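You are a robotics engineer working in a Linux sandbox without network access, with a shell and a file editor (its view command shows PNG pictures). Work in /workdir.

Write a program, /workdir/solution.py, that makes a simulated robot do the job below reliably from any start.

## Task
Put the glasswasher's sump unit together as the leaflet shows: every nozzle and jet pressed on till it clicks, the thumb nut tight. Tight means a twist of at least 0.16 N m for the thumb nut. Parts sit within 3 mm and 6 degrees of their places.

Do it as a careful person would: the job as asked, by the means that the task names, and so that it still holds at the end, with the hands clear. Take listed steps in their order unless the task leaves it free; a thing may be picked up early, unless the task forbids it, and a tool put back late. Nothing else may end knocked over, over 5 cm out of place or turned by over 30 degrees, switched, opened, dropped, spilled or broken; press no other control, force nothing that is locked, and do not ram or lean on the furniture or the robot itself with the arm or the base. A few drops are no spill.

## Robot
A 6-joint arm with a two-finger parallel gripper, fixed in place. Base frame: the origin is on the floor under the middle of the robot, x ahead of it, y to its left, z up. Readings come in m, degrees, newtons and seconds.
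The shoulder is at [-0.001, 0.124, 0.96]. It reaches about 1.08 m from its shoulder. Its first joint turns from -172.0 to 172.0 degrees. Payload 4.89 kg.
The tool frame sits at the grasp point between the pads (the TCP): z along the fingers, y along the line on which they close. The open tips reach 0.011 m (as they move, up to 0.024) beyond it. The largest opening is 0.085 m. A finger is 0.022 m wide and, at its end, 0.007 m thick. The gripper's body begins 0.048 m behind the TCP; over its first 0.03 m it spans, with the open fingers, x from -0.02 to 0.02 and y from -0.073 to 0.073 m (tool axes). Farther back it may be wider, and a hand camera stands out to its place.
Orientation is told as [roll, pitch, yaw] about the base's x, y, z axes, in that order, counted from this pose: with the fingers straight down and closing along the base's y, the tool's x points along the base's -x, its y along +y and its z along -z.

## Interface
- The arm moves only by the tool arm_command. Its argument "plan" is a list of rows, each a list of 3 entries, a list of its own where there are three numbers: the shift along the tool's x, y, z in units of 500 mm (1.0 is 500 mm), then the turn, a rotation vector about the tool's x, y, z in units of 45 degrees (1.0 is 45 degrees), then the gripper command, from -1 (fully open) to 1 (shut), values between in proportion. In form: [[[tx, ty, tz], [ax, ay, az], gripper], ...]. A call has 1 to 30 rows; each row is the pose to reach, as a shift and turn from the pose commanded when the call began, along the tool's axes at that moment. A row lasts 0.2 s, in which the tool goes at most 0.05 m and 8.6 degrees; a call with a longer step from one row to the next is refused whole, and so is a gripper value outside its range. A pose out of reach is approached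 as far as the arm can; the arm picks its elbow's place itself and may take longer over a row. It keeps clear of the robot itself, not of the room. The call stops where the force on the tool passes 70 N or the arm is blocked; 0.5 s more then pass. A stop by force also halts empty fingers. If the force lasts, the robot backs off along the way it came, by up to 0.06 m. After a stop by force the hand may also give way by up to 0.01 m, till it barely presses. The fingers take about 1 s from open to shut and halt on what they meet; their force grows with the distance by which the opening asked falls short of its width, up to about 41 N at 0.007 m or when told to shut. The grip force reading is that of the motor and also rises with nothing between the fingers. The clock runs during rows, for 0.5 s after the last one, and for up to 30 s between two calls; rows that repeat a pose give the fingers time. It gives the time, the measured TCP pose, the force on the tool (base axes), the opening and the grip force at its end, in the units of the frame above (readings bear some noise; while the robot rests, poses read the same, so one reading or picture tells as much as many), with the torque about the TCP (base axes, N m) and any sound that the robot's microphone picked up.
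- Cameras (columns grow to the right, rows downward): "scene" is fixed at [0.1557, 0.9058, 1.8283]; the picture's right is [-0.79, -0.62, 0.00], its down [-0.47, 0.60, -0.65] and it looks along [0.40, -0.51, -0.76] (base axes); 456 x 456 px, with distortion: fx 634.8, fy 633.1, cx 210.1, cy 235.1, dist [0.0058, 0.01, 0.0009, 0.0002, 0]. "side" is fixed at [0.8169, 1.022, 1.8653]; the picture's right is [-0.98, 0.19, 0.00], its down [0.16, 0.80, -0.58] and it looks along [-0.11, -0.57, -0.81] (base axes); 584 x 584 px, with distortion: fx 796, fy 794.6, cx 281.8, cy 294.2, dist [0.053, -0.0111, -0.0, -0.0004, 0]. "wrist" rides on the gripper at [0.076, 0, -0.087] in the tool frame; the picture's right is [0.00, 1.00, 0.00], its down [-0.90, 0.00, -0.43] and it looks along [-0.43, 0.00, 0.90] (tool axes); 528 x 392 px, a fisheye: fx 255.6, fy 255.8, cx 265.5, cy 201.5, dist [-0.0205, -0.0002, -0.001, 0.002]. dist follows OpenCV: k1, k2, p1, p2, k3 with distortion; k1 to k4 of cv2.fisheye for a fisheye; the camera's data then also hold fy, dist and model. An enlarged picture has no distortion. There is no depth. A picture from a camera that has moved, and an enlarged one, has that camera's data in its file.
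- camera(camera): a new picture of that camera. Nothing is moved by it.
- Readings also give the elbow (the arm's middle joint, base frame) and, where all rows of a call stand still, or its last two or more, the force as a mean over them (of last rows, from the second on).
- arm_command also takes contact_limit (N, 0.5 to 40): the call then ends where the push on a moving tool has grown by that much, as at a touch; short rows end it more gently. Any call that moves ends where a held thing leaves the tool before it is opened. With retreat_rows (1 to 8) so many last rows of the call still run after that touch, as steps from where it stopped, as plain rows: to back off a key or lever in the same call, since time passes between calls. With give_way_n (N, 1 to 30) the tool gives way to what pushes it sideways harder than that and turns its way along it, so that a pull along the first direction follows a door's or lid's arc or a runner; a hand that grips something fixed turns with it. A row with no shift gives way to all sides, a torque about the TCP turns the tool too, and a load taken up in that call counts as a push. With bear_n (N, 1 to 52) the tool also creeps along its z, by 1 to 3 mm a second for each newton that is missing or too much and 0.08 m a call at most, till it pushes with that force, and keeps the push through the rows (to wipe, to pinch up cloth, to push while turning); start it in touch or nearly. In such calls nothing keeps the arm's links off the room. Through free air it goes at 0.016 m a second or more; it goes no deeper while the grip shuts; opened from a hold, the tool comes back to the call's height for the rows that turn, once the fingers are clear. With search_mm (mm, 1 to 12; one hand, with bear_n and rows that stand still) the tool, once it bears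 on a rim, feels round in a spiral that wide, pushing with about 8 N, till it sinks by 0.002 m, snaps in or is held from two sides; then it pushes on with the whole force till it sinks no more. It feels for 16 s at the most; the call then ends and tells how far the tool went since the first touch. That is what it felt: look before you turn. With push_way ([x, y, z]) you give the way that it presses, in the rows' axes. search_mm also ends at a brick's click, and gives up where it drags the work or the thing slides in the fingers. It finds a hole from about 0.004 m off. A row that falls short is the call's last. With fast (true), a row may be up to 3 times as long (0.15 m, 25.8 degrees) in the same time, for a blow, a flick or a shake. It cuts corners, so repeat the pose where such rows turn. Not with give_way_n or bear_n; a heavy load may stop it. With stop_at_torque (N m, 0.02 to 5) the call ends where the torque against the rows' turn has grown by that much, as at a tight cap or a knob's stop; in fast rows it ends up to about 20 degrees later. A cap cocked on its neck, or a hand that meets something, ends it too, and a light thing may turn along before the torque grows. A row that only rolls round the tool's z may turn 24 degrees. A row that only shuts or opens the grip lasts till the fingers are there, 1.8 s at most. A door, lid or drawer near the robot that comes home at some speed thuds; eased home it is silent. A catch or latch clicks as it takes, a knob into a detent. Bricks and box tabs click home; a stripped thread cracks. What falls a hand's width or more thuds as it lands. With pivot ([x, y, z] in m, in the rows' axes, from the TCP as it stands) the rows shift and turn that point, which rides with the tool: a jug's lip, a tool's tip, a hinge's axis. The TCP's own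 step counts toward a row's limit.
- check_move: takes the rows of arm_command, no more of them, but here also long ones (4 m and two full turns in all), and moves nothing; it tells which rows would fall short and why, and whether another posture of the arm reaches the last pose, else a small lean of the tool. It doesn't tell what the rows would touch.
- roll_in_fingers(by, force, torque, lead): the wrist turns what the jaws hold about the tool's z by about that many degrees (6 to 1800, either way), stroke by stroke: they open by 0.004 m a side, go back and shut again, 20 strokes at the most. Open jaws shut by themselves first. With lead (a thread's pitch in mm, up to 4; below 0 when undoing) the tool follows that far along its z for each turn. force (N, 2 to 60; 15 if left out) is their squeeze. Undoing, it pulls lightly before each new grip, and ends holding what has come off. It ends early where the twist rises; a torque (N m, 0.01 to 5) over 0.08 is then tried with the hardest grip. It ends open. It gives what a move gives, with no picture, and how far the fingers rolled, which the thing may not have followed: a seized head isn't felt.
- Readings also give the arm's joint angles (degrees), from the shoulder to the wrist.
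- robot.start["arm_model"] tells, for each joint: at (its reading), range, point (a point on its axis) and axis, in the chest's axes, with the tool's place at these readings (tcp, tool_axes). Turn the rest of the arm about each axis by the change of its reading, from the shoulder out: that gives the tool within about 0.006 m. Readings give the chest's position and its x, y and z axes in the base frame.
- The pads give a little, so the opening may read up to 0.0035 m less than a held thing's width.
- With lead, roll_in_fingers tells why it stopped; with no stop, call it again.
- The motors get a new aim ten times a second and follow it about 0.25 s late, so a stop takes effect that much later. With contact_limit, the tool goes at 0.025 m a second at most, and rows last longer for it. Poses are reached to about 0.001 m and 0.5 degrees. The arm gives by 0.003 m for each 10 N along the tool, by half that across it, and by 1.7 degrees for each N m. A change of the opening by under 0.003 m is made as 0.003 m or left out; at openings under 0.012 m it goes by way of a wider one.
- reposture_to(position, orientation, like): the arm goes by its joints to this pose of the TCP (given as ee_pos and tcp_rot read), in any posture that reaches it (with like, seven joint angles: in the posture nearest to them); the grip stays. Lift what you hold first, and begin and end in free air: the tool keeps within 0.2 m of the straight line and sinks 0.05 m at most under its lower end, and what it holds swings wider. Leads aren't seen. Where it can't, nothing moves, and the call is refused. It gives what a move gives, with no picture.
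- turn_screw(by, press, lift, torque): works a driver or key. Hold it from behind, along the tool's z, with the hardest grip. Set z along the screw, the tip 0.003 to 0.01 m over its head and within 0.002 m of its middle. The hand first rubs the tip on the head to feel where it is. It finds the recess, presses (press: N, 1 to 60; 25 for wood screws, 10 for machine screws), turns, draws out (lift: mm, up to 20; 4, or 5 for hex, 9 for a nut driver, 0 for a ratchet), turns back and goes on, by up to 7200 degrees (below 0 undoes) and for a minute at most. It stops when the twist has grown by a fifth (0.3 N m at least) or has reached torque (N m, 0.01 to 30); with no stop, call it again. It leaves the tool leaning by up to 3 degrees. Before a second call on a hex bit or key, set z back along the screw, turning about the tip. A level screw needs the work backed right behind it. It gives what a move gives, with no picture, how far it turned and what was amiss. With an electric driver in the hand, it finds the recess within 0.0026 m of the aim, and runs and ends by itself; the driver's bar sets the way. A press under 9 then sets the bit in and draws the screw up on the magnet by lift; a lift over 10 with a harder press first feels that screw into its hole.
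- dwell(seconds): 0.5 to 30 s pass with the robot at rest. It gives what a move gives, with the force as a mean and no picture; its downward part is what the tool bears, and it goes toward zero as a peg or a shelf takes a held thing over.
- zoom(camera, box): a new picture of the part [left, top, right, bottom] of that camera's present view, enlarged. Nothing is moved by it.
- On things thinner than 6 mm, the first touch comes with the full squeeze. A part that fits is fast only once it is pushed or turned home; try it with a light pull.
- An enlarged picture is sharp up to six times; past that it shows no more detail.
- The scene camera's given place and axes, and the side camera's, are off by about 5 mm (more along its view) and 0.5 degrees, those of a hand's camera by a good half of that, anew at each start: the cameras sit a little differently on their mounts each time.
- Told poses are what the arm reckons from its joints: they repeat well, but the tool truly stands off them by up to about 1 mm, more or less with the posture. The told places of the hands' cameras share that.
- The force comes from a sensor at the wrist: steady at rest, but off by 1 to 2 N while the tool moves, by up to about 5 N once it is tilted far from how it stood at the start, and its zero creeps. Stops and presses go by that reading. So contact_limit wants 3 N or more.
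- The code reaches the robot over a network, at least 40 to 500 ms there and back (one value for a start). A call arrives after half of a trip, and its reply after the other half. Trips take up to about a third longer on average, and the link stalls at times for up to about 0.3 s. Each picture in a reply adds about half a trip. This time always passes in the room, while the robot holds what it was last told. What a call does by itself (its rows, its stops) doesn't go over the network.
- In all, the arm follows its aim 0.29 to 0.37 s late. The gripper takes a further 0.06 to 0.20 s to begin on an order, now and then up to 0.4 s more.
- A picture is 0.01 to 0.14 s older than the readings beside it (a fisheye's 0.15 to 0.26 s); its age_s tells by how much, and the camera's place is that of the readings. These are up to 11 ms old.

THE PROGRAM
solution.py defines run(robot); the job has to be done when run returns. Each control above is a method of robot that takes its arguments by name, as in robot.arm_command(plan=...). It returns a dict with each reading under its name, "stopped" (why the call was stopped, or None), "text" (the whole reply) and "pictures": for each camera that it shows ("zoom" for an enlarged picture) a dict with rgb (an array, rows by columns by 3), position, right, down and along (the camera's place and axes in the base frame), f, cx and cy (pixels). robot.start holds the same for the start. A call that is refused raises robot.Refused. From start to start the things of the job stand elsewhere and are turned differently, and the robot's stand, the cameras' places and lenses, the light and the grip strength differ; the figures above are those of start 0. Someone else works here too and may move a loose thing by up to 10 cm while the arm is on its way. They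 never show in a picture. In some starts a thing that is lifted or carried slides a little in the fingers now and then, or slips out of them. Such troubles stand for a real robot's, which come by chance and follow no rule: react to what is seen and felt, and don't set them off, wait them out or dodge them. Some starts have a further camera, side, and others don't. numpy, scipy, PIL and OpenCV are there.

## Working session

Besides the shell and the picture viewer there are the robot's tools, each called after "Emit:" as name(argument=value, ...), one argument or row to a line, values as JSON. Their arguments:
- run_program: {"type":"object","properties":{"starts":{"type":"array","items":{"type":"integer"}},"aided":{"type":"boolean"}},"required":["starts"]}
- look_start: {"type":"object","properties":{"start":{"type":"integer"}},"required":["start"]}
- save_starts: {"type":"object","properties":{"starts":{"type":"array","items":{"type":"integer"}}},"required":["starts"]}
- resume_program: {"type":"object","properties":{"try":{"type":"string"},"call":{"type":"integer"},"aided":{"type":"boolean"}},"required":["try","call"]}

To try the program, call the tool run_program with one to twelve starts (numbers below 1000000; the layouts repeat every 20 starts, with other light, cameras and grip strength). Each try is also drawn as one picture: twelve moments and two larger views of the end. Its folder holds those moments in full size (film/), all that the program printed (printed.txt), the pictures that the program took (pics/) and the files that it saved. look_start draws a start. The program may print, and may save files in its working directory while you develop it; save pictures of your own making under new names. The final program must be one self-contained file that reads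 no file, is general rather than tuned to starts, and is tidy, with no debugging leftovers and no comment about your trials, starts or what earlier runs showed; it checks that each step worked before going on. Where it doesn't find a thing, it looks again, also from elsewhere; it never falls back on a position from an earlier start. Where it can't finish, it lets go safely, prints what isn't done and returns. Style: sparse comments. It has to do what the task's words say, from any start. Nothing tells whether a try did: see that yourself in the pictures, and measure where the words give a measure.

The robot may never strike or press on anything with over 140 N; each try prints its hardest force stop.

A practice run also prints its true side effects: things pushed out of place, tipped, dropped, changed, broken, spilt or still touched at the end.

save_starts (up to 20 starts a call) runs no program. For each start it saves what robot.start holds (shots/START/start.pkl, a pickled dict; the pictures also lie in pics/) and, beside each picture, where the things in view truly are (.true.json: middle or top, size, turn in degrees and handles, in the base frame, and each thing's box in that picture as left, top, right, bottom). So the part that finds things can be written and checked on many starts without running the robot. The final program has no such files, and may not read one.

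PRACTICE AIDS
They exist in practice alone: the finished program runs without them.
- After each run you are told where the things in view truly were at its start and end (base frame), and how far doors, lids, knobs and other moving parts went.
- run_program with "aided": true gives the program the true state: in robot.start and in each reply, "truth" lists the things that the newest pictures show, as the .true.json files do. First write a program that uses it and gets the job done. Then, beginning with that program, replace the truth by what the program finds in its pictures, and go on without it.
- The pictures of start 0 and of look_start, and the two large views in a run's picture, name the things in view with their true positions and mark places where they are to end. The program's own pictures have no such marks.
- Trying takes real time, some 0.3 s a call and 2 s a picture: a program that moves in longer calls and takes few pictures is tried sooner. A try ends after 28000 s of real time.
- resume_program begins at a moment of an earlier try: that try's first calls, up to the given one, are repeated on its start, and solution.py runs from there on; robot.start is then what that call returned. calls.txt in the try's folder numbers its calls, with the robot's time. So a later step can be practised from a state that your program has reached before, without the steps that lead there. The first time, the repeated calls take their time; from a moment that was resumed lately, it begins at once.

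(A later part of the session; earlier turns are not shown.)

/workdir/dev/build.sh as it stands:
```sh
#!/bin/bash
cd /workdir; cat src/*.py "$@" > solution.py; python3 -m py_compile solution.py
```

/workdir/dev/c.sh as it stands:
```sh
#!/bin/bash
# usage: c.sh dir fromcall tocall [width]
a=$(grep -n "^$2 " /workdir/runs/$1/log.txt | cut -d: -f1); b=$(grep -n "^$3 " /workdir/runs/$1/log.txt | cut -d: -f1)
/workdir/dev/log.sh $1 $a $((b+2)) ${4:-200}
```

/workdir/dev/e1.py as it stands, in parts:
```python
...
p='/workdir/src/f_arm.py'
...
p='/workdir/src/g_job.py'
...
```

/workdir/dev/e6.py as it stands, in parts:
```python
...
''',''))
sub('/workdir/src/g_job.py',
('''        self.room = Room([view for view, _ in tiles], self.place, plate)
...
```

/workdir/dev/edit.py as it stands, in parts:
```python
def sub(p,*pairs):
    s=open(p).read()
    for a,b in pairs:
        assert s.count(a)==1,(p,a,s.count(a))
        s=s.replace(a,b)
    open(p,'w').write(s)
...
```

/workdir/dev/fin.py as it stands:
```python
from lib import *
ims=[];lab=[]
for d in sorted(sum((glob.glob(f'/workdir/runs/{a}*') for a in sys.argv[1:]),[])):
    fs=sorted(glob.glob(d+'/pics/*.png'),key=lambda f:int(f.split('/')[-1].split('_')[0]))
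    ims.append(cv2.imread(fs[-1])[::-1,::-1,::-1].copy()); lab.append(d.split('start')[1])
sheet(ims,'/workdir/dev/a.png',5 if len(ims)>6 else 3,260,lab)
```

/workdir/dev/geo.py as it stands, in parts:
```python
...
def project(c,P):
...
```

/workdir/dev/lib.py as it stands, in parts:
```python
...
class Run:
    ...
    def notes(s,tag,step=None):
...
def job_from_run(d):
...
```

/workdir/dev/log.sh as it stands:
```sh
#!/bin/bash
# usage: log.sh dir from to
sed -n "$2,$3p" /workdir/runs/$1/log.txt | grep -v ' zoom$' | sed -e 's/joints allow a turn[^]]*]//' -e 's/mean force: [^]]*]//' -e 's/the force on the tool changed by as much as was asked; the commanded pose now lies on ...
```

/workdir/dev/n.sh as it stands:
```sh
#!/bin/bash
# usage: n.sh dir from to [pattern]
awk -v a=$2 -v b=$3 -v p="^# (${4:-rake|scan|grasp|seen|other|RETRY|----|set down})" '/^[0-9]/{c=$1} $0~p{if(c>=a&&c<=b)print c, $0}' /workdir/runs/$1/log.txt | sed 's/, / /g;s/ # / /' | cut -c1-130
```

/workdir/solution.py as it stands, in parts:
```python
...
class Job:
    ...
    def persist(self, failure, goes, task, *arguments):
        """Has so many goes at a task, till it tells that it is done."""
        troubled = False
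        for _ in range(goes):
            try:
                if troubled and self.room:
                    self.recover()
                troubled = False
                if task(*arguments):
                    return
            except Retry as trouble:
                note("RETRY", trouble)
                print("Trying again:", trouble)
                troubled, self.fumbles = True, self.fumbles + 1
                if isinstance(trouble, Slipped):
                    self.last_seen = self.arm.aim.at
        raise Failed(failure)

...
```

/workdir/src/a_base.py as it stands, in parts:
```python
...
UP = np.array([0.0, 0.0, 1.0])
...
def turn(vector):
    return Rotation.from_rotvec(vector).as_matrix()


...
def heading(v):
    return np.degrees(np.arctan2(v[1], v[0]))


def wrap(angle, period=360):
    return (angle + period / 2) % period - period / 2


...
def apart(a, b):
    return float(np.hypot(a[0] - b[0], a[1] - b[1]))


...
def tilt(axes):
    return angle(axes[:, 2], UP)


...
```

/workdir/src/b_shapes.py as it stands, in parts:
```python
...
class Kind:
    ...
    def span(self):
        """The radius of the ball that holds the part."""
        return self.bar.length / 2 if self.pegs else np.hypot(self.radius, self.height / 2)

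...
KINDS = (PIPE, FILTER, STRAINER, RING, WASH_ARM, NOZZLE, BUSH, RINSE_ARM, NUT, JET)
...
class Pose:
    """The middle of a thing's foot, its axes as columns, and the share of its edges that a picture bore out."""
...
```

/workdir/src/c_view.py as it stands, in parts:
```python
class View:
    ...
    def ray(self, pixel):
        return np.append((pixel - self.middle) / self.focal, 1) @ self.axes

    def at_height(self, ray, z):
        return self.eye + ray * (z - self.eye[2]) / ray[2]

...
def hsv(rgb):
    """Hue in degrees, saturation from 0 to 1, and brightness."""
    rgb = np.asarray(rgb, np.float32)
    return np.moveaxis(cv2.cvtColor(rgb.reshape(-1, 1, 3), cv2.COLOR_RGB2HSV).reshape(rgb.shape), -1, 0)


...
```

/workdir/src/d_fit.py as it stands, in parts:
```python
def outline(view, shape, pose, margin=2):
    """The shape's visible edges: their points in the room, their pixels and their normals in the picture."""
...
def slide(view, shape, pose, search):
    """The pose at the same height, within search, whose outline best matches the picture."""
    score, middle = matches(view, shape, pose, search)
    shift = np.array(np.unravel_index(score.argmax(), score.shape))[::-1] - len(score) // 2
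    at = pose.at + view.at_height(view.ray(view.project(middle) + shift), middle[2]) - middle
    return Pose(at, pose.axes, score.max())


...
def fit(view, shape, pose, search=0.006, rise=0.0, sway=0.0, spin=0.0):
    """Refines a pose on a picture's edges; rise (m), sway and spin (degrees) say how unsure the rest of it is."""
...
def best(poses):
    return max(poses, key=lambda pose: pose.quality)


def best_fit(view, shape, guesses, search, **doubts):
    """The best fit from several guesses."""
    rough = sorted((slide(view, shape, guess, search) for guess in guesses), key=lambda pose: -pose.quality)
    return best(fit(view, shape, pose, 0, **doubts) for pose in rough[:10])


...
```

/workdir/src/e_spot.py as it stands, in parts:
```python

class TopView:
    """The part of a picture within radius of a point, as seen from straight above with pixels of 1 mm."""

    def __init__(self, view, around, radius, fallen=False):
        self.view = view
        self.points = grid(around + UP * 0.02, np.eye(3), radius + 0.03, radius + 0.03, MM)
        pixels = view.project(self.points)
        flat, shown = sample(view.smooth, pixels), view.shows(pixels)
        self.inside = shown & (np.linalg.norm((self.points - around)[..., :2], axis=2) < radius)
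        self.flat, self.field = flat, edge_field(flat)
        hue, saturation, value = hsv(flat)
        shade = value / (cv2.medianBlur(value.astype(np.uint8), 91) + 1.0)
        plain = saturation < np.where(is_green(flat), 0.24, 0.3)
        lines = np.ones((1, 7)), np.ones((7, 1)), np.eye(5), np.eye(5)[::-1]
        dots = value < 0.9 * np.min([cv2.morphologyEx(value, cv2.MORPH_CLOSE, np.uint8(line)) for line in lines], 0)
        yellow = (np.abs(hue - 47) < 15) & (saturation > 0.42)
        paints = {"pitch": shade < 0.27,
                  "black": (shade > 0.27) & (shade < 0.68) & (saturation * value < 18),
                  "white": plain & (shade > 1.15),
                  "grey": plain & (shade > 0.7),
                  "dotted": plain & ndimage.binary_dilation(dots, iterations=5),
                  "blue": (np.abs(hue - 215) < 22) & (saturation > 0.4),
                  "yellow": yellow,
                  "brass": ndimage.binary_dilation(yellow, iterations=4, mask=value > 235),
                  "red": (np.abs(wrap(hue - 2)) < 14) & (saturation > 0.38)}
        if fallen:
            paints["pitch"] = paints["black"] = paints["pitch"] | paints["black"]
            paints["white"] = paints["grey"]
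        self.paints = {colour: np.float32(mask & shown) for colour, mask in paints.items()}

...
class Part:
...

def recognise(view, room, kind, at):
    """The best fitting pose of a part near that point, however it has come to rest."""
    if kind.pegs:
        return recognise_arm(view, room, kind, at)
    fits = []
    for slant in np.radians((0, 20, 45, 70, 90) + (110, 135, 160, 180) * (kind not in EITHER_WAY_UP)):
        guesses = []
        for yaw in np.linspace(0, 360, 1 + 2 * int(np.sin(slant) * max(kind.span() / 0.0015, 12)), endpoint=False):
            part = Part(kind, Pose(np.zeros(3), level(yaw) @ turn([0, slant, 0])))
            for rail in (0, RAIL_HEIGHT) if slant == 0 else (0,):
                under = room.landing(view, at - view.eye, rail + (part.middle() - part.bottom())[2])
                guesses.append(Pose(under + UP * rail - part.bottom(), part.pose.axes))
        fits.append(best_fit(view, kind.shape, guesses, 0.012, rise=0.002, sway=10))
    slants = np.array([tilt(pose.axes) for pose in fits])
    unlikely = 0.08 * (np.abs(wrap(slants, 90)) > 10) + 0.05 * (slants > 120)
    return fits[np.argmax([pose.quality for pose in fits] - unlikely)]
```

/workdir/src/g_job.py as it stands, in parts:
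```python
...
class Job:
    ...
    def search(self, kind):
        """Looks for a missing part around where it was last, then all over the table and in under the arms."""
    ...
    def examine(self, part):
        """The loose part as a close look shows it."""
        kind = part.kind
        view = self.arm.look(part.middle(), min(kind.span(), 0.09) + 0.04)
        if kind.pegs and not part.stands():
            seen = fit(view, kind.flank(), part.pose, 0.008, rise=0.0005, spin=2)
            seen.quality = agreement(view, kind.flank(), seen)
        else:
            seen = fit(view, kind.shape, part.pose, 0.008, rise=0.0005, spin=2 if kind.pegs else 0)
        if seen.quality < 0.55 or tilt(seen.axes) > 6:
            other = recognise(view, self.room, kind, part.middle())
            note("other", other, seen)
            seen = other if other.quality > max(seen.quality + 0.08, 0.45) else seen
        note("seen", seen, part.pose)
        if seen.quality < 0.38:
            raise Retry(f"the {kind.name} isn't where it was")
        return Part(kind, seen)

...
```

View /workdir/dev/a.png

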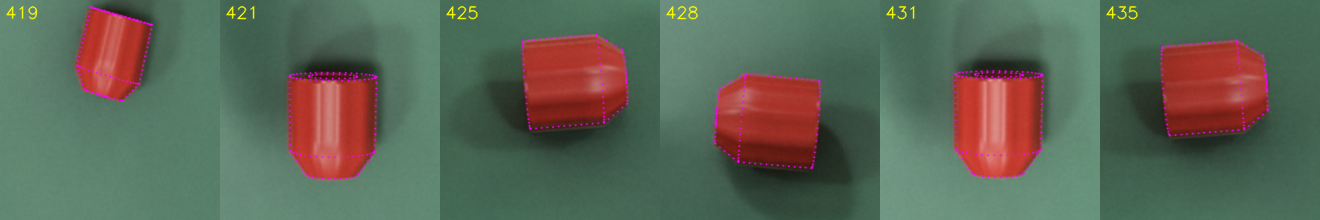

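```bash
cd /workdir/dev && cat > e7.py <<'E'
from edit import *
sub('/workdir/src/d_fit.py',
('''def best_fit(view, shape, guesses, search, **doubts):
    """The best fit from several guesses."""
    rough = sorted((slide(view, shape, guess, search) for guess in guesses), key=lambda pose: -pose.quality)
    return best(fit(view, shape, pose, 0, **doubts) for pose in rough[:10])
''','''def good_fits(view, shape, guesses, search, **doubts):
    """Fits from the most promising of several guesses."""
    rough = sorted((slide(view, shape, guess, search) for guess in guesses), key=lambda pose: -pose.quality)
    return [fit(view, shape, pose, 0, **doubts) for pose in rough[:10]]


def best_fit(view, shape, guesses, search, **doubts):
    return best(good_fits(view, shape, guesses, search, **doubts))
'''))
sub('/workdir/src/e_spot.py',
('''def recognise(view, room, kind, at):''','''def overlaps(view, kind, poses):
    """How well a brightly coloured part at each pose would cover the patch of its colour, from 0 to 1."""
    if kind.colour not in HUES:
        return 0
    hue, saturation, _ = hsv(view.smooth)
    painted, shares = (np.abs(wrap(hue - HUES[kind.colour])) < 20) & (saturation > 0.4), []
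    for pose in poses:
        pixels = np.vstack([outline(view, kind.shape, pose)[1], view.project(pose.at)])
        body = cv2.fillConvexPoly(np.zeros(hue.shape, np.uint8), cv2.convexHull(np.int32(pixels.round())), 1)
        shares.append((body & painted).sum() / (1 + (body | painted & cv2.dilate(body, np.ones((15, 15)))).sum()))
    return np.array(shares)


def recognise(view, room, kind, at):'''),
("np.linspace(0, 360, 1 + 2 * int(np.sin(slant) * max(kind.span() / 0.0015, 12)), endpoint=False)",
 "np.linspace(0, 360, 4 * int(np.sin(slant) * max(kind.span() / 0.003, 9)) or 1, endpoint=False)"),
("fits.append(best_fit(view, kind.shape, guesses, 0.012, rise=0.002, sway=10))","fits += good_fits(view, kind.shape, guesses, 0.012, rise=0.002, sway=10, spin=6)"),
("[pose.quality for pose in fits] - unlikely)]","[pose.quality for pose in fits] - unlikely + 1.5 * overlaps(view, kind, fits))]"),
("np.abs(hue - 47) < 15",'np.abs(hue - HUES["yellow"]) < 15'),
("np.abs(hue - 215) < 22",'np.abs(hue - HUES["blue"]) < 22'),
("np.abs(wrap(hue - 2)) < 14",'np.abs(wrap(hue - HUES["red"])) < 14'),
('''

class TopView:''','''

HUES = {"red": 2, "yellow": 47, "blue": 215}


class TopView:'''))
sub('/workdir/src/g_job.py',("0.008, rise=0.0005, spin=2 if kind.pegs else 0)","0.008, rise=0.0005, spin=2)"))
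E
python3 e7.py; cat > t.py <<'E'
from lib import *
import time
ims=[];lab=[];n=0
for d in ('046_start86','046_start89','046_start92','045_start79','044_start78'):
    r,job=job_from_run(d)
    for c,cur,v,l in list(r.notes('other'))+list(r.notes('scan')):
        kind=[k for k in KINDS if (k.name in l if 'scan' in l else k.name==cur)][0]
        if kind.colour not in HUES: continue
        view=r.view(c); at=view.at_height(view.ray(np.array(view.rgb.shape[1::-1])/2),job.room.table+0.012)
        old=Part(kind,Pose(v[0],turn(np.radians(v[2])))) if 'scan' in l else None
        at=v[0]-v[1] if old else (at if apart(at,v[0])<0.02 else v[0]-v[1]+UP*kind.height/2)
        t=time.time(); p=recognise(view,job.room,kind,at)
        print(d[-2:],c,kind.name[-4:],re.search(r'q=\S+',l)[0],f'{p.quality:.2f} tilt {tilt(p.axes):.0f} yaw {heading(p.axes[:,2]):.0f} ov {overlaps(view,kind,[p])[0]:.2f} {time.time()-t:.1f}s')
E
python3 t.py
```

```text
86 406  jet q=0.71 0.00 tilt 0 yaw 0 ov 0.00 0.3s
86 421  jet q=0.53 0.00 tilt 0 yaw 0 ov 0.00 0.3s
86 425  jet q=0.61 0.00 tilt 0 yaw 0 ov 0.00 0.3s
86 428  jet q=0.56 0.00 tilt 0 yaw 0 ov 0.00 0.3s
86 431  jet q=0.47 0.00 tilt 0 yaw 0 ov 0.00 0.3s
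86 435  jet q=0.62 0.00 tilt 0 yaw 0 ov 0.00 0.3s
86 438  jet q=0.58 0.00 tilt 0 yaw 0 ov 0.00 0.3s
86 441  jet q=0.52 0.00 tilt 0 yaw 0 ov 0.00 0.3s
86 444  jet q=0.49 0.00 tilt 0 yaw 0 ov 0.00 0.3s
86 447  jet q=0.59 0.00 tilt 0 yaw 0 ov 0.00 0.3s
86 450  jet q=0.50 0.00 tilt 0 yaw 0 ov 0.00 0.3s
86 453  jet q=0.52 0.00 tilt 0 yaw 0 ov 0.00 0.3s
86 456  jet q=0.47 0.00 tilt 0 yaw 0 ov 0.00 0.3s
86 460  jet q=0.61 0.00 tilt 0 yaw 0 ov 0.00 0.3s
86 463  jet q=0.50 0.00 tilt 0 yaw 0 ov 0.00 0.3s
86 478  jet q=0.69 0.00 tilt 0 yaw 0 ov 0.00 0.3s
86 481  jet q=0.48 0.00 tilt 0 yaw 0 ov 0.00 0.3s
86 219 zzle q=0.99 0.00 tilt 0 yaw 0 ov 0.00 0.3s
86 363  jet q=0.97 0.00 tilt 0 yaw 0 ov 0.00 0.3s
86 404  jet q=0.86 0.00 tilt 0 yaw 0 ov 0.00 0.3s
86 419  jet q=0.55 0.00 tilt 0 yaw 0 ov 0.00 0.3s
86 476  jet q=0.69 0.00 tilt 0 yaw 0 ov 0.00 0.3s
86 496  jet q=0.97 0.00 tilt 0 yaw 0 ov 0.00 0.3s
86 542  jet q=0.92 0.00 tilt 0 yaw 0 ov 0.00 0.3s
86 589  jet q=1.00 0.00 tilt 0 yaw 0 ov 0.00 0.3s
89 157 zzle q=0.93 0.00 tilt 0 yaw 0 ov 0.00 0.3s
89 143 zzle q=0.98 0.00 tilt 0 yaw 0 ov 0.00 0.4s
89 155 zzle q=0.91 0.00 tilt 0 yaw 0 ov 0.00 0.4s
89 232 zzle q=1.00 0.00 tilt 0 yaw 0 ov 0.00 0.3s
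89 280 zzle q=0.96 0.00 tilt 0 yaw 0 ov 0.00 0.3s
92 54 lter q=0.31 0.00 tilt 0 yaw 0 ov 0.00 0.4s
92 58 lter q=0.81 0.00 tilt 0 yaw 0 ov 0.00 0.4s
92 214 zzle q=0.92 0.00 tilt 0 yaw 0 ov 0.00 0.4s
92 257 zzle q=0.98 0.00 tilt 0 yaw 0 ov 0.00 0.4s
79 133 zzle q=0.81 0.00 tilt 0 yaw 0 ov 0.00 0.3s
79 376  jet q=0.03 0.00 tilt 0 yaw 0 ov 0.00 0.3s
79 36 zzle q=0.86 0.00 tilt 0 yaw 0 ov 0.00 0.3s
79 176 zzle q=0.98 0.00 tilt 0 yaw 0 ov 0.00 0.3s
79 216 zzle q=0.95 0.00 tilt 0 yaw 0 ov 0.00 0.3s
79 257 zzle q=0.99 0.00 tilt 0 yaw 0 ov 0.00 0.3s
79 374  jet q=0.96 0.00 tilt 0 yaw 0 ov 0.00 0.3s
79 380  jet q=0.89 0.00 tilt 0 yaw 0 ov 0.00 0.3s
79 490  jet q=0.99 0.00 tilt 0 yaw 0 ov 0.00 0.3s
78 197 zzle q=0.96 0.00 tilt 0 yaw 0 ov 0.00 0.3s
```

```bash
cd /workdir/dev && sed -i 's|        if kind.colour not in HUES: continue|&\n        v=[v[0]/1000,v[1]/1000,v[2]]|; s|^        print(d\[-2:\],c,kind.name\[-4:\].*|        print(c,kind.name[-3:],re.search(r"q=0?(\\S+)",l)[1],f"{p.quality:.2f} t{tilt(p.axes):.0f}"+f" y{heading(p.axes[:,2]):.0f}"*(10<tilt(p.axes)<170)+f" o{overlaps(view,kind,[p])[0]:.2f}",end="; ")|' t.py; time python3 t.py
```

```text
406 jet .71 0.71 t180 o0.95; 421 jet .53 0.61 t86 y164 o0.96; 425 jet .61 0.68 t84 y163 o0.96; 428 jet .56 0.80 t85 y166 o0.98; 431 jet .47 0.54 t87 y167 o0.96; 435 jet .62 0.79 t85 y163 o0.96; 438 jet .58 0.77 t86 y165 o0.95; 441 jet .52 0.57 t86 y164 o0.97; 444 jet .49 0.53 t93 y162 o0.94; 447 jet .59 0.76 t86 y165 o0.96; 450 jet .50 0.62 t86 y165 o0.97; 453 jet .52 0.76 t85 y164 o0.97; 456 jet .47 0.57 t86 y164 o0.96; 460 jet .61 0.79 t85 y163 o0.96; 463 jet .50 0.75 t86 y165 o0.95; 478 jet .69 0.82 t89 y-17 o0.98; 481 jet .48 0.77 t89 y-19 o0.96; 219 zle .99 0.99 t0 o0.91; 363 jet .97 0.98 t1 o0.94; 404 jet .86 0.85 t179 o0.95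; 419 jet .55 0.76 t88 y165 o0.96; 476 jet .69 0.80 t90 y-19 o0.97; 496 jet .97 0.97 t0 o0.94; 542 jet .92 0.93 t0 o0.91; 589 jet 1.00 0.99 t1 o0.94; 157 zle .93 0.92 t0 o0.91; 143 zle .98 0.98 t1 o0.91; 155 zle .91 0.90 t0 o0.92; 232 zle 1.00 1.00 t0 o0.90; 280 zle .96 0.97 t1 o0.91; 54 ter .31 0.13 t161 y-31 o0.35; 58 ter .81 0.81 t1 o0.74; 214 zle .92 0.93 t1 o0.90; 257 zle .98 0.96 t1 o0.90; 133 zle .81 0.83 t1 o0.90; 376 jet .03 0.04 t90 y-110 o0.00; 36 zle .86 0.84 t1 o0.96; 176 zle .98 0.98 t0 o0.91; 216 zle .95 0.99 t0 o0.91; 257 zle .99 0.98 t1 o0.91; 374 jet .96 0.95 t1 o0.94; 380 jet .89 0.88 t1 o0.95; 490 jet .99 0.99 t0 o0.94; 197 zle .96 0.96 t1 o0.91; 
real	1m2.514s
user	1m2.445s
sys	0m0.226s
```

```bash
cd /workdir/dev && ./c.sh 046_start89 143 158 150 | cut -c1-150; grep -n -B6 "didn't get" /workdir/runs/043_start73/log.txt | cut -c1-150
```

```text
# scan wash nozzle 1.83 q=0.98 at=[627.8 -213.1 725.0] d=[0.2 -0.4 -7.8] r=[-0.6 0.1 0.0]
# grasp 0 [-0.0 -0.0 26.0] 38.9
144 mv 16 t=257 [659.8 -251.5 795.3] [0.0 0.1 -50.2] F [-0.2 0.5 0.8] M [-0.09 -0.03 0.0] w=33.6 | 
# seen q=0.79 at=[627.7 -212.9 725.1] d=[-0.1 0.2 0.1] r=[0.0 0.0 -0.0]
146 mv 2 t=259 [627.6 -213.5 795.8] [0.1 -0.2 -50.2] F [-0.2 0.3 0.5] M [-0.04 -0.03 0.0] w=33.6 | 
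147 mv 4 t=260 [626.9 -213.5 771.5] [0.1 -0.1 -50.2] F [-0.5 0.7 0.8] M [-0.09 -0.07 0.01] w=33.6 | 
148 mv 3 t=262 [627.4 -212.9 771.5] [0.1 -0.1 -50.2] F [-0.5 0.7 0.8] M [-0.1 -0.08 0.0] w=33.6 | 
# settle 1 0.3
149 mv 8 lim=4 t=264 [627.3 -212.9 751.6] [0.1 -0.1 -50.2] F [-0.1 0.6 0.9] M [-0.09 -0.03 0.0] w=33.6 | 
150 mv 1 t=266 [627.4 -212.9 751.6] [0.1 -0.1 -49.7] F [-0.1 1.1 0.4] M [-0.17 -0.02 0.0] w=0.0 |  
151 mv 1 t=267 [627.3 -212.9 751.6] [0.1 -0.1 -49.7] F [-0.3 0.9 0.6] M [-0.14 -0.04 0.0] w=34.0 |  
# RETRY the fingers didn't get the wash nozzle
152 mv 4 t=269 [627.4 -212.9 781.7] [0.1 -0.1 -49.7] F [-0.1 0.1 0.1] M [-0.01 -0.01 -0.01] w=34.0 | 
# ---- wash nozzle
153 mv 15 t=272 [703.8 -213.9 991.2] [-0.1 0.2 -1.1] F [-0.2 0.3 0.4] M [-0.05 -0.03 -0.02] w=85.1 | 
# scan wash nozzle 1.78 q=0.91 at=[565.9 -264.7 732.2] d=[1.2 1.3 -0.7] r=[-0.2 1.2 -0.0]
# grasp 0 [0.0 -0.0 26.0] 18.7
156 mv 12 t=277 [614.9 -274.0 802.8] [0.0 0.0 -9.9] F [0.3 1.3 0.5] M [-0.18 0.03 0.01] w=33.3 | 
# other q=0.93 at=[564.8 -266.1 725.3] d=[1.4 0.2 -6.9] r=[-0.2 -1.1 0.0]
# seen q=0.93 at=[564.8 -266.1 725.3] d=[-1.1 -1.4 -6.9] r=[-0.2 -1.1 0.0]
# RETRY the wash nozzle doesn't lie as it seemed
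158 mv 4 t=280 [615.0 -273.8 833.2] [0.0 0.0 -9.9] F [0.1 1.1 0.3] M [-0.16 0.01 -0.01] w=33.3 | 
# ---- wash nozzle
# grasp 0 [0.0 -0.0 26.0] 20.9
260-182 mv plan=2 t=310 [745.8, -3.5, 790.0] [0.1, -0.1, -9.9] F [0.3, -0.3, 0.5] M [0.04, 0.03, -0.01] w=33.5 | joints allow a turn about the tool's 
261-183 mv plan=5 t=312 [745.2, -2.7, 765.7] [0.1, 0.1, -9.9] F [-0.4, 0.0, 1.0] M [-0.02, -0.07, 0.01] w=33.5 | joints allow a turn about the tool's 
262-# settle 0 0.6
263-184 mv plan=7 contact_limit=4 t=314 [745.1, -3.3, 745.6] [0.1, 0.1, -9.9] F [-0.5, -0.1, 0.9] M [0.0, -0.09, 0.01] w=33.5 | joints allow a turn ab
264-185 mv plan=1 t=316 [745.1, -3.3, 745.6] [0.1, 0.1, -9.9] F [-0.2, -0.2, 0.8] M [0.02, -0.05, 0.01] w=0.0 | mean force: [-0.35, -0.13, 0.73] joint
265-186 mv plan=1 t=318 [745.1, -3.3, 745.6] [0.1, 0.1, -9.9] F [-0.4, -0.3, 0.5] M [0.03, -0.08, 0.0] w=34.1 | mean force: [-0.35, -0.14, 0.74] joint
266:# RETRY the fingers didn't get the wash nozzle
```

```bash
cd /workdir && cat dev/x_drop.py; grep -h "slipped" runs/0{25,27,31,42,43,45,46}*/printed.txt | sort | uniq -c
```

```text
_Spy0 = _Spy
class _Spy(_Spy0):
    def __init__(self, robot):
        super().__init__(robot)
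        self.rng = np.random.default_rng(int(robot.start["pictures"]["wrist"]["rgb"].sum()) % 100000)
        self.todo = {k for k in DROP if self.rng.random() < DROP[k]}
    def arm_command(self, plan, **k):
        go = _Spy0.__getattr__(self, "arm_command"); arm = _jobs[0].arm
        if arm.held and arm.held.kind in self.todo and len(plan) > 6:
            self.todo.discard(arm.held.kind)
            n = int(self.rng.integers(1, min(9, len(plan) - 3)))
            note("RETRY DROP", arm.held.kind.name, n)
            g = 1 - 2 * (arm.width() + 0.014) / WIDEST
            go(plan=plan[:n] + [[a, b, g] for a, b, _ in plan[n:n + 2]] + [[*plan[n + 1][:2], g]] * 3)
            return go(plan=[[[0, 0, 0], [0, 0, 0], 1]])
        return go(plan=plan, **k)
      1 Trying again: the overflow pipe slipped out of the fingers
      2 Trying again: the rinse arm slipped out of the fingers
      4 Trying again: the rinse jet slipped out of the fingers
      1 Trying again: the scrap strainer slipped out of the fingers
      2 Trying again: the spacer bush slipped out of the fingers
      2 Trying again: the wash arm slipped out of the fingers
      2 Trying again: the wash nozzle slipped out of the fingers
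```

```bash
cd /workdir && echo "DROP={k:0.5 for k in KINDS}" > /tmp/drop.py; dev/build.sh dev/x_debug.py /tmp/drop.py dev/x_drop.py; sed -i 's/^                print("Trying again:", trouble)$//' solution.py; cp -r src dev/src_v5
```

```text
(no output)
```

Emit:
run_program(
  starts=[61,62,63,64,65,66],
)

```text
start 61: the program ran to its end; ended at 1368 s after 683 calls; force stops 0; side effects: none; picture: runs/047_start61/film.png
truly, at the start (base frame, m): sump plate middle [0.704, 0.136, 0.799], turned -88.0 degrees; fine filter middle [0.825, -0.094, 0.744], turned -90.0 degrees; scrap strainer middle [0.825, -0.168, 0.746], turned -90.0 degrees; overflow pipe middle [0.819, -0.232, 0.751], turned -90.0 degrees; bearing ring middle [0.821, 0.35, 0.736], turned -89.0 degrees; wash arm middle [0.733, 0.482, 0.739], turned -179.0 degrees; spacer bush middle [0.552, 0.225, 0.728], turned -87.0 degrees; rinse arm middle [0.734, 0.415, 0.737], turned -179.0 degrees; bearing ring middle [0.746, 0.349, 0.736], turned -89.0 degrees; wash nozzle middle [0.547, -0.154, 0.728], turned 168.0 degrees; wash nozzle middle [0.552, 0.024, 0.728], turned -147.0 degrees; wash nozzle middle [0.547, -0.328, 0.728], turned -59.0 degrees; wash nozzle middle [0.918, -0.295, 0.728], turned -159.0 degrees; rinse jet middle [0.604, -0.331, 0.728], turned 2.0 degrees; rinse jet middle [0.815, -0.358, 0.728], turned 174.0 degrees; rinse jet middle [0.533, -0.015, 0.728], turned -177.0 degrees
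truly, at the end (base frame, m): sump plate middle [0.704, 0.136, 0.799], turned -88.0 degrees; fine filter middle [0.652, 0.22, 0.76], turned -2.0 degrees; scrap strainer middle [0.652, 0.22, 0.774], turned -63.0 degrees; overflow pipe middle [0.657, 0.05, 0.767], turned -69.0 degrees; bearing ring middle [0.704, 0.136, 0.862], turned -97.0 degrees; wash arm middle [0.704, 0.136, 0.813], turned 92.0 degrees; spacer bush middle [0.704, 0.136, 0.832], turned -94.0 degrees; rinse arm middle [0.704, 0.136, 0.851], turned -178.0 degrees; bearing ring middle [0.704, 0.136, 0.797], turned -170.0 degrees; wash nozzle middle [0.702, 0.196, 0.826], turned -103.0 degrees; wash nozzle middle [0.706, 0.076, 0.826], turned 83.0 degrees; wash nozzle middle [0.7, 0.251, 0.826], turned 82.0 degrees; wash nozzle middle [0.708, 0.021, 0.826], turned 154.0 degrees; rinse jet middle [0.596, 0.132, 0.862], turned 104.0 degrees; rinse jet middle [0.812, 0.14, 0.862], turned -147.0 degrees; rinse jet middle [0.649, 0.134, 0.862], turned -155.0 degrees

start 62: the program ran to its end; ended at 2278 s after 1159 calls; force stops 0; side effects: none; picture: runs/047_start62/film.png
truly, at the start (base frame, m): sump plate middle [0.567, 0.034, 0.799], turned -90.0 degrees; fine filter middle [0.675, -0.194, 0.744], turned -90.0 degrees; scrap strainer middle [0.382, -0.293, 0.74], turned -103.0 degrees; overflow pipe middle [0.651, -0.43, 0.745], turned 73.0 degrees; bearing ring middle [0.65, 0.243, 0.736], turned -91.0 degrees; wash arm middle [0.567, 0.379, 0.739], turned 179.0 degrees; spacer bush middle [0.391, 0.006, 0.728], turned -146.0 degrees; rinse arm middle [0.566, 0.311, 0.737], turned 179.0 degrees; bearing ring middle [0.575, 0.244, 0.736], turned -91.0 degrees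; wash nozzle middle [0.44, -0.183, 0.734], turned 124.0 degrees; wash nozzle middle [0.581, -0.421, 0.728], turned -37.0 degrees; wash nozzle middle [0.421, 0.064, 0.728], turned -93.0 degrees; wash nozzle middle [0.389, -0.059, 0.728], turned -23.0 degrees; rinse jet middle [0.439, -0.224, 0.734], turned -51.0 degrees; rinse jet middle [0.391, -0.128, 0.728], turned 103.0 degrees; rinse jet middle [0.489, -0.436, 0.728], turned -84.0 degrees
truly, at the end (base frame, m): sump plate middle [0.567, 0.034, 0.799], turned -90.0 degrees; fine filter middle [0.518, 0.119, 0.76], turned -79.0 degrees; scrap strainer middle [0.518, 0.12, 0.774], turned -43.0 degrees; overflow pipe middle [0.517, -0.051, 0.767], turned 109.0 degrees; bearing ring middle [0.567, 0.034, 0.797], turned -118.0 degrees; wash arm middle [0.567, 0.034, 0.813], turned 46.0 degrees; spacer bush middle [0.567, 0.034, 0.832], turned 179.0 degrees; rinse arm middle [0.567, 0.033, 0.851], turned -162.0 degrees; bearing ring middle [0.574, 0.202, 0.736], turned -131.0 degrees; wash nozzle middle [0.487, -0.049, 0.826], turned -45.0 degrees; wash nozzle middle [0.646, 0.117, 0.826], turned 63.0 degrees; wash nozzle middle [0.608, 0.077, 0.826], turned 55.0 degrees; wash nozzle middle [0.525, -0.009, 0.826], turned -97.0 degrees; rinse jet middle [0.439, -0.224, 0.734], turned -51.0 degrees; rinse jet middle [0.391, -0.128, 0.728], turned 103.0 degrees; rinse jet middle [0.489, -0.436, 0.728], turned -84.0 degrees
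Not done: the bearing ring couldn't be fitted.
Not fitted: bearing ring, thumb nut, rinse jet, rinse jet, rinse jet, rinse jet

start 63: the program ran to its end; ended at 1569 s after 720 calls; force stops 1, the hardest at 78 N; side effects: none; picture: runs/047_start63/film.png
truly, at the start (base frame, m): sump plate middle [0.617, 0.184, 0.799], turned -90.0 degrees; fine filter middle [0.723, -0.036, 0.744], turned -92.0 degrees; scrap strainer middle [0.721, -0.11, 0.746], turned -92.0 degrees; overflow pipe middle [0.759, -0.261, 0.745], turned -85.0 degrees; bearing ring middle [0.7, 0.402, 0.736], turned -88.0 degrees; wash arm middle [0.619, 0.529, 0.739], turned -172.0 degrees; spacer bush middle [0.46, 0.306, 0.728], turned -68.0 degrees; rinse arm middle [0.612, 0.465, 0.737], turned -178.0 degrees; bearing ring middle [0.625, 0.399, 0.736], turned -88.0 degrees; wash nozzle middle [0.485, -0.127, 0.734], turned -24.0 degrees; wash nozzle middle [0.774, 0.071, 0.728], turned 9.0 degrees; wash nozzle middle [0.899, -0.082, 0.728], turned 67.0 degrees; wash nozzle middle [0.431, -0.138, 0.728], turned 146.0 degrees; rinse jet middle [0.438, -0.025, 0.728], turned -44.0 degrees; rinse jet middle [0.472, 0.076, 0.728], turned -1.0 degrees; rinse jet middle [0.685, -0.272, 0.728], turned -9.0 degrees
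truly, at the end (base frame, m): sump plate middle [0.617, 0.184, 0.799], turned -90.0 degrees; fine filter middle [0.567, 0.269, 0.76], turned -61.0 degrees; scrap strainer middle [0.567, 0.269, 0.774], turned -56.0 degrees; overflow pipe middle [0.567, 0.098, 0.767], turned -33.0 degrees; bearing ring middle [0.616, 0.184, 0.797], turned -99.0 degrees; wash arm middle [0.617, 0.185, 0.813], turned 91.0 degrees; spacer bush middle [0.617, 0.185, 0.832], turned -87.0 degrees; rinse arm middle [0.617, 0.183, 0.851], turned -180.0 degrees; bearing ring middle [0.617, 0.183, 0.862], turned -150.0 degrees; wash nozzle middle [0.616, 0.245, 0.826], turned 136.0 degrees; wash nozzle middle [0.618, 0.125, 0.826], turned -163.0 degrees; wash nozzle middle [0.615, 0.3, 0.826], turned 58.0 degrees; wash nozzle middle [0.619, 0.07, 0.826], turned -122.0 degrees; rinse jet middle [0.672, 0.184, 0.862], turned -43.0 degrees; rinse jet middle [0.562, 0.183, 0.862], turned 8.0 degrees; rinse jet middle [0.509, 0.183, 0.862], turned 31.0 degrees

start 64: the program ran to its end; ended at 1358 s after 623 calls; force stops 0; side effects: none; picture: runs/047_start64/film.png
truly, at the start (base frame, m): sump plate middle [0.567, 0.134, 0.799], turned -90.0 degrees; fine filter middle [0.675, -0.094, 0.744], turned -90.0 degrees; scrap strainer middle [0.675, -0.168, 0.746], turned -90.0 degrees; overflow pipe middle [0.512, -0.339, 0.745], turned -6.0 degrees; bearing ring middle [0.654, 0.361, 0.736], turned -91.0 degrees; wash arm middle [0.571, 0.497, 0.739], turned 179.0 degrees; spacer bush middle [0.44, 0.369, 0.734], turned -122.0 degrees; rinse arm middle [0.57, 0.429, 0.737], turned 179.0 degrees; bearing ring middle [0.579, 0.363, 0.736], turned -91.0 degrees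; wash nozzle middle [0.393, 0.032, 0.728], turned 121.0 degrees; wash nozzle middle [0.395, -0.269, 0.728], turned -102.0 degrees; wash nozzle middle [0.425, 0.171, 0.728], turned 24.0 degrees; wash nozzle middle [0.585, -0.309, 0.728], turned -34.0 degrees; rinse jet middle [0.424, -0.339, 0.728], turned -108.0 degrees; rinse jet middle [0.69, -0.314, 0.728], turned -178.0 degrees; rinse jet middle [0.706, 0.079, 0.728], turned -143.0 degrees
truly, at the end (base frame, m): sump plate middle [0.567, 0.134, 0.799], turned -90.0 degrees; fine filter middle [0.518, 0.219, 0.76], turned -60.0 degrees; scrap strainer middle [0.518, 0.219, 0.774], turned -62.0 degrees; overflow pipe middle [0.517, 0.048, 0.767], turned 34.0 degrees; bearing ring middle [0.567, 0.133, 0.862], turned -110.0 degrees; wash arm middle [0.566, 0.134, 0.813], turned 89.0 degrees; spacer bush middle [0.566, 0.134, 0.832], turned -142.0 degrees; rinse arm middle [0.567, 0.133, 0.851], turned -180.0 degrees; bearing ring middle [0.566, 0.134, 0.797], turned -119.0 degrees; wash nozzle middle [0.567, 0.194, 0.826], turned -126.0 degrees; wash nozzle middle [0.565, 0.019, 0.826], turned -143.0 degrees; wash nozzle middle [0.566, 0.074, 0.827], turned -68.0 degrees; wash nozzle middle [0.568, 0.249, 0.826], turned -44.0 degrees; rinse jet middle [0.675, 0.134, 0.862], turned -27.0 degrees; rinse jet middle [0.459, 0.133, 0.862], turned -137.0 degrees; rinse jet middle [0.512, 0.133, 0.862], turned 153.0 degrees

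start 65: the program ran to its end; ended at 1312 s after 706 calls; force stops 0; side effects: none; picture: runs/047_start65/film.png
truly, at the start (base frame, m): sump plate middle [0.667, 0.184, 0.799], turned -90.0 degrees; fine filter middle [0.775, -0.044, 0.744], turned -90.0 degrees; scrap strainer middle [0.637, -0.287, 0.74], turned -122.0 degrees; overflow pipe middle [0.889, -0.261, 0.745], turned 167.0 degrees; bearing ring middle [0.758, 0.405, 0.736], turned -88.0 degrees; wash arm middle [0.669, 0.536, 0.739], turned -178.0 degrees; spacer bush middle [0.82, 0.275, 0.728], turned -159.0 degrees; rinse arm middle [0.671, 0.468, 0.737], turned -178.0 degrees; bearing ring middle [0.683, 0.403, 0.736], turned -88.0 degrees; wash nozzle middle [0.757, -0.275, 0.728], turned 3.0 degrees; wash nozzle middle [0.875, -0.19, 0.728], turned 31.0 degrees; wash nozzle middle [0.491, 0.147, 0.728], turned 10.0 degrees; wash nozzle middle [0.481, -0.242, 0.728], turned 66.0 degrees; rinse jet middle [0.482, -0.126, 0.728], turned 161.0 degrees; rinse jet middle [0.539, -0.294, 0.728], turned -81.0 degrees; rinse jet middle [0.819, 0.188, 0.728], turned -121.0 degrees
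truly, at the end (base frame, m): sump plate middle [0.667, 0.184, 0.799], turned -90.0 degrees; fine filter middle [0.618, 0.269, 0.76], turned -47.0 degrees; scrap strainer middle [0.618, 0.269, 0.774], turned -62.0 degrees; overflow pipe middle [0.617, 0.099, 0.767], turned -154.0 degrees; bearing ring middle [0.667, 0.184, 0.862], turned -90.0 degrees; wash arm middle [0.667, 0.184, 0.813], turned 90.0 degrees; spacer bush middle [0.667, 0.184, 0.832], turned -169.0 degrees; rinse arm middle [0.667, 0.184, 0.851], turned 180.0 degrees; bearing ring middle [0.667, 0.184, 0.797], turned -165.0 degrees; wash nozzle middle [0.668, 0.299, 0.826], turned 132.0 degrees; wash nozzle middle [0.667, 0.244, 0.826], turned 151.0 degrees; wash nozzle middle [0.666, 0.124, 0.826], turned -78.0 degrees; wash nozzle middle [0.666, 0.069, 0.827], turned 17.0 degrees; rinse jet middle [0.559, 0.184, 0.862], turned 159.0 degrees; rinse jet middle [0.775, 0.184, 0.862], turned -35.0 degrees; rinse jet middle [0.722, 0.184, 0.862], turned 23.0 degrees

start 66: the program ran to its end; ended at 2644 s after 1038 calls; force stops 0; side effects: none; picture: runs/047_start66/film.png
truly, at the start (base frame, m): sump plate middle [0.621, 0.151, 0.799], turned -90.0 degrees; fine filter middle [0.725, -0.094, 0.744], turned -90.0 degrees; scrap strainer middle [0.862, -0.217, 0.74], turned -150.0 degrees; overflow pipe middle [0.719, -0.232, 0.751], turned -90.0 degrees; bearing ring middle [0.712, 0.358, 0.736], turned -90.0 degrees; wash arm middle [0.627, 0.492, 0.739], turned 180.0 degrees; spacer bush middle [0.786, 0.293, 0.728], turned -17.0 degrees; rinse arm middle [0.627, 0.424, 0.737], turned 180.0 degrees; bearing ring middle [0.637, 0.358, 0.736], turned -90.0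 degrees; wash nozzle middle [0.587, -0.081, 0.734], turned -90.0 degrees; wash nozzle middle [0.44, 0.103, 0.728], turned -95.0 degrees; wash nozzle middle [0.75, -0.314, 0.728], turned 11.0 degrees; wash nozzle middle [0.433, 0.054, 0.728], turned -163.0 degrees; rinse jet middle [0.49, -0.308, 0.728], turned -54.0 degrees; rinse jet middle [0.487, -0.212, 0.734], turned -15.0 degrees; rinse jet middle [0.488, -0.154, 0.734], turned -164.0 degrees
truly, at the end (base frame, m): sump plate middle [0.621, 0.151, 0.799], turned -90.0 degrees; fine filter middle [0.572, 0.236, 0.76], turned -40.0 degrees; scrap strainer middle [0.571, 0.236, 0.774], turned -63.0 degrees; overflow pipe middle [0.571, 0.066, 0.767], turned -70.0 degrees; bearing ring middle [0.622, 0.151, 0.862], turned -88.0 degrees; wash arm middle [0.622, 0.151, 0.813], turned 140.0 degrees; spacer bush middle [0.621, 0.151, 0.832], turned 22.0 degrees; rinse arm middle [0.622, 0.152, 0.849], turned -163.0 degrees; bearing ring middle [0.622, 0.152, 0.797], turned -85.0 degrees; wash nozzle middle [0.71, 0.077, 0.826], turned -52.0 degrees; wash nozzle middle [0.667, 0.112, 0.826], turned 155.0 degrees; wash nozzle middle [0.534, 0.225, 0.826], turned 50.0 degrees; wash nozzle middle [0.576, 0.189, 0.826], turned -14.0 degrees; rinse jet middle [0.49, -0.308, 0.728], turned -54.0 degrees; rinse jet middle [0.487, -0.212, 0.734], turned -15.0 degrees; rinse jet middle [0.559, -0.131, 0.734], turned -163.0 degrees
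Not done: the rinse jet couldn't be fitted.
Not fitted: rinse jet, rinse jet, rinse jet, rinse jet
```

```bash
cd /workdir/dev && python3 fin.py 047; python3 sum.py 047 | sed 's/ slipped out of the fingers/ slip/g; s/RETRY //g'
```

```text
== 047_start61 41:held(pipe 0.45 [0.2 0.2 -1.2] [-0.2 0.4 0.0]); 54:DROP fine filter 4; 55:heard: thud; 56:!fine filter slip; 89:DROP scrap strainer 3; 90:heard: thud; 91:!scrap strainer slip; 94:inspect(strainer 0.38 [-1.2 0.7 -0.1]); 96:inspect(strainer 0.34 [-0.2 -0.1 -0.1]); 124:DROP bearing ring 6; 126:!bearing ring slip; 145:!fingers didn't get the bearing ring; 153:!fingers met something; 160:!fingers didn't get the bearing ring; 194:!bearing ring had to be pushed out of a cramped spot; 203:!bearing ring had to be pushed out of a cramped spot; 233:DROP wash arm 1; 235:!wash arm slip; 255:held(arm 0.69 [-1.1 0.4 3.0] [-0.4 -0.5 2.8]); 443:left21.9; 445:left22.4; 483:held(nut 0.57 [0.3 -0.2 -1.8] [0.3 0.4 0.0]); 496:nut proud 0.3; 683:askew [0.2 0.3]; (:heard:thud x3); (:inspect(strainer) x3) 
== 047_start62 37:DROP overflow pipe 6; 39:!overflow pipe slip; 111:DROP bearing ring 5; 112:heard: thud; 113:!bearing ring slip; 165:DROP wash nozzle 4; 166:heard: thud; 167:!wash nozzle slip; 183:set(nozzle 60 101 12.2); 241:set(nozzle 60 31 10.9); 380:DROP rinse arm 2; 382:!rinse arm slip; 418:there is no room to take the bearing ring; 447:!bearing ring had to be pushed out of a cramped spot; 481:there is no room to take the bearing ring; 568:!sump plate wasn't found again; 577:!rinse arm isn't turned as it was; 593:!bearing ring had to be pushed out of a cramped spot; 643:seen(ring 0.12 [4.2 -9.2 -0.0]); 643:!bearing ring isn't where it was; 735:!rinse arm isn't turned as it was; 789:!bearing ring doesn't lie as it seemed; 796:!fingers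 didn't get the bearing ring; (:heard:thud x3); (:RETRYthereisnoroomtotakethebearingring x5); (:!bearingringhadtobepushedoutofacrampedspot x6); (:!rinsearmisn'tturnedasitwas x5) 
== 047_start63 38:DROP overflow pipe 3; 40:!overflow pipe slip; 92:DROP scrap strainer 2; 93:heard: thud; 94:!scrap strainer slip; 97:inspect(strainer 0.46 [-0.9 -0.5 -0.1]); 99:inspect(strainer 0.36 [-0.6 -1.4 0.0]); 128:DROP bearing ring 4; 129:heard: thud; 130:!bearing ring slip; 185:DROP wash nozzle 1; 187:!wash nozzle slip; 203:set(nozzle 60 77 10.9); 219:set(nozzle 60 78 11.2); 234:set(nozzle 60 78 10.3); 249:set(nozzle 60 5 12.7); 433:DROP rinse arm 1; 435:!rinse arm slip; 465:seen(ring 0.0 [4.5 -1.1 -0.0]); 465:!bearing ring isn't where it was; 487:set(ring 60 5 14.3); 506:held(ring 0.8 [-0.8 -0.0 2.6] [2.5 -1.4 -0.4]); 538:nut proud -0.3; 542:!hand was held up on its way; 554:seat(jet 0.12 [4.8 8.0 0.0]); 556:!seat of the rinse jet isn't where it was; 700:askew [0.1 50.2]; 710:askew [-50.0 0.2]; (:heard:thud x3); (:inspect(strainer) x3); (:askew x3) 
== 047_start64 41:held(pipe 0.42 [0.0 0.0 -0.8] [-0.1 0.5 0.0]); 62:left11.6; 66:left11.7; 81:!scrap strainer slip; 91:DROP scrap strainer 8; 92:heard: thud; 93:!scrap strainer slip; 96:inspect(strainer 0.34 [-1.1 -0.2 -0.0]); 100:inspect(strainer 0.38 [0.2 2.2 0.0]); 130:held(ring 0.81 [0.1 0.1 -1.7] [-0.0 0.0 0.0]); 145:DROP wash arm 5; 146:heard: thud; 147:!wash arm slip; 160:seen(arm 0.07 [4.1 5.6 -0.0]); 160:!wash arm isn't where it was; 166:seen(arm 0.12 [1.3 7.2 0.0]); 166:!wash arm isn't where it was; 259:held(nozzle 0.61 [0.1 -0.2 -2.7] [-0.1 -0.2 0.0]); 259:!wash nozzle has slid in the fingers; 362:DROP rinse arm 8; 364:!rinse arm slip; 410:!bearing ring doesn't lie as it seemed; 449:nut proud 0.1; 459:DROP rinse jet 2; 461:!rinse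 jet slip; 623:askew [0.2 -0.6]; (:left x3); (:heard:thud x4) 
== 047_start65 41:held(pipe 0.47 [0.0 -0.1 -0.9] [0.0 0.4 0.0]); 55:DROP fine filter 1; 57:!fine filter slip; 115:DROP bearing ring 4; 116:heard: thud; 117:!bearing ring slip; 133:!fingers didn't get the bearing ring; 161:DROP wash arm 1; 163:!wash arm slip; 198:!fingers didn't get the wash nozzle; 343:held(nozzle 0.68 [0.1 -0.4 1.7] [1.1 -0.2 0.0]); 369:left38.7; 419:DROP thumb nut 6; 420:heard: thud; 421:!thumb nut slip; 458:held(nut 0.54 [0.4 0.1 -4.6] [-0.7 0.3 0.0]); 458:!thumb nut has slid in the fingers; 490:nut proud -0.1; 493:inspect(nut 0.47 [-1.8 -0.7 2.1]); 499:DROP rinse jet 8; 501:!rinse jet slip; 511:set(jet 0 90 36.8); 555:set(jet 60 12 14.6); 688:askew [-0.0 -1.0]; 697:askew [0.9 -0.3]; (:askew x3) 
== 047_start66 74:DROP scrap strainer 3; 76:!scrap strainer slip; 83:inspect(strainer 0.38 [0.7 1.9 0.0]); 297:DROP rinse arm 7; 299:!rinse arm slip; 326:!rinse arm doesn't lie as it seemed; 329:!rinse arm doesn't lie as it seemed; 332:seen(arm 0.44 [-4.3 1.2 0.0]); 335:seen(arm 0.39 [6.3 -0.8 0.0]); 355:!rinse arm isn't where it was; 426:!rinse arm isn't where it was; 798:held(arm 0.74 [-0.5 -0.5 -0.1] [3.2 0.2 10.4]); 844:nut proud -0.0; 873:seat(jet 0.22 [11.7 -0.7 0.0]); 875:!seat of the rinse jet isn't where it was; 878:seat(jet 0.19 [-3.8 7.2 -0.0]); 880:!seat of the rinse jet isn't where it was; (:!rinsearmdoesn'tlieasitseemed x9); (:seen(arm) x8); (:!rinsearmisn'twhereitwas x6); (:seat(jet) x13); (:!seatoftherinsejetisn'twhereitwas x13) 
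```

```bash
cd /workdir/dev; ls /workdir/runs/047_start63/ ; ./c.sh 047_start63 536 544 190 | cut -c1-190; ./n.sh 047_start63 430 520 "swing|plate|RETRY|grasp|set"
```

```text
calls.txt
film
film.png
log.txt
pics
printed.txt
solution.py
536 mv 3 t=1221 [616.7 183.5 923.3] [0.0 0.0 -0.1] F [0.2 -0.3 0.6] M [0.01 0.02 0.02] w=0.0 | 
537 mv 3 t=1222 [616.8 183.5 923.7] [0.0 0.0 -0.1] F [-0.1 -0.8 0.1] M [0.08 -0.01 0.01] w=0.0 | 
# settle 1 0.7
538 mv 11 lim=4 t=1225 [617.3 184.7 910.0] [0.0 0.0 0.4] F [0.2 -0.3 0.9] M [0.02 -0.01 0.02] w=0.0 |  stopped in row 10: TOUCH
# nut proud -0.3
539 mv 2 t=1226 [617.1 184.4 929.7] [0.0 0.0 0.4] F [0.1 -0.9 -0.3] M [0.08 0.01 0.01] w=0.0 | 
540 mv 4 t=1228 [586.4 184.8 940.4] [0.1 -0.2 0.4] F [0.7 -0.7 0.1] M [0.08 0.1 0.02] w=84.8 | 
# inspect thumb nut q=0.62 at=[617.2 184.2 866.4] d=[0.1 0.1 0.3] r=[0.3 0.0 0.0]
# ---- rinse jet
# grasp 0 [-0.0 -0.0 26.0] 21.8
542 mv 11 t=1233 [525.4 64.6 829.2] [2.6 -2.8 -9.4] F [1.6 0.3 6.6] M [0.21 -0.02 0.0] w=29.2 |  stops so far: 1 the hardest at 78 N stopped in row 11: the force on the tool passed its limit
# RETRY the hand was held up on its way
543 mv 4 t=1234 [524.9 65.0 859.9] [2.2 -2.4 -9.4] F [-0.1 -0.8 0.0] M [0.08 -0.02 0.02] w=28.8 |  stops so far: 1 the hardest at 78 N
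# ---- rinse jet
# grasp 0 [-0.0 -0.0 26.0] 21.8
544 mv 7 t=1237 [520.4 67.8 790.9] [-0.3 0.5 -9.9] F [0.2 -0.5 0.2] M [0.03 0.03 0.02] w=28.8 |  stops so far: 1 the hardest at 78 N
# seen q=0.88 at=[471.9 75.6 720.1] d=[-0.0 0.1 0.0] r=[-0.0 0.0 -0.0]
430 settle 4 0.4
433 RETRY DROP rinse arm 1
435 RETRY the rinse arm slipped out of the fingers
445 grasp 0 [-0.0 0.0 28.0] 17.8
448 settle 0 0.1
457 settle 1 0.6
463 grasp 10 [-3.0 0.0 18.0] 10.0
465 RETRY the bearing ring isn't where it was
470 grasp 52 [3.0 0.0 24.0] 0.4
478 grasp 0 [-8.0 0.0 13.0] 1.2
484 settle 3 0.3
487 set down 60 5 14.3
496 grasp 0 [-0.0 -0.0 22.0] 38.7
499 settle 0 0.6
508 settle 1 0.2
514 grasp 0 [0.0 -0.0 27.0] 63.2
519 settle 2 0.1
```

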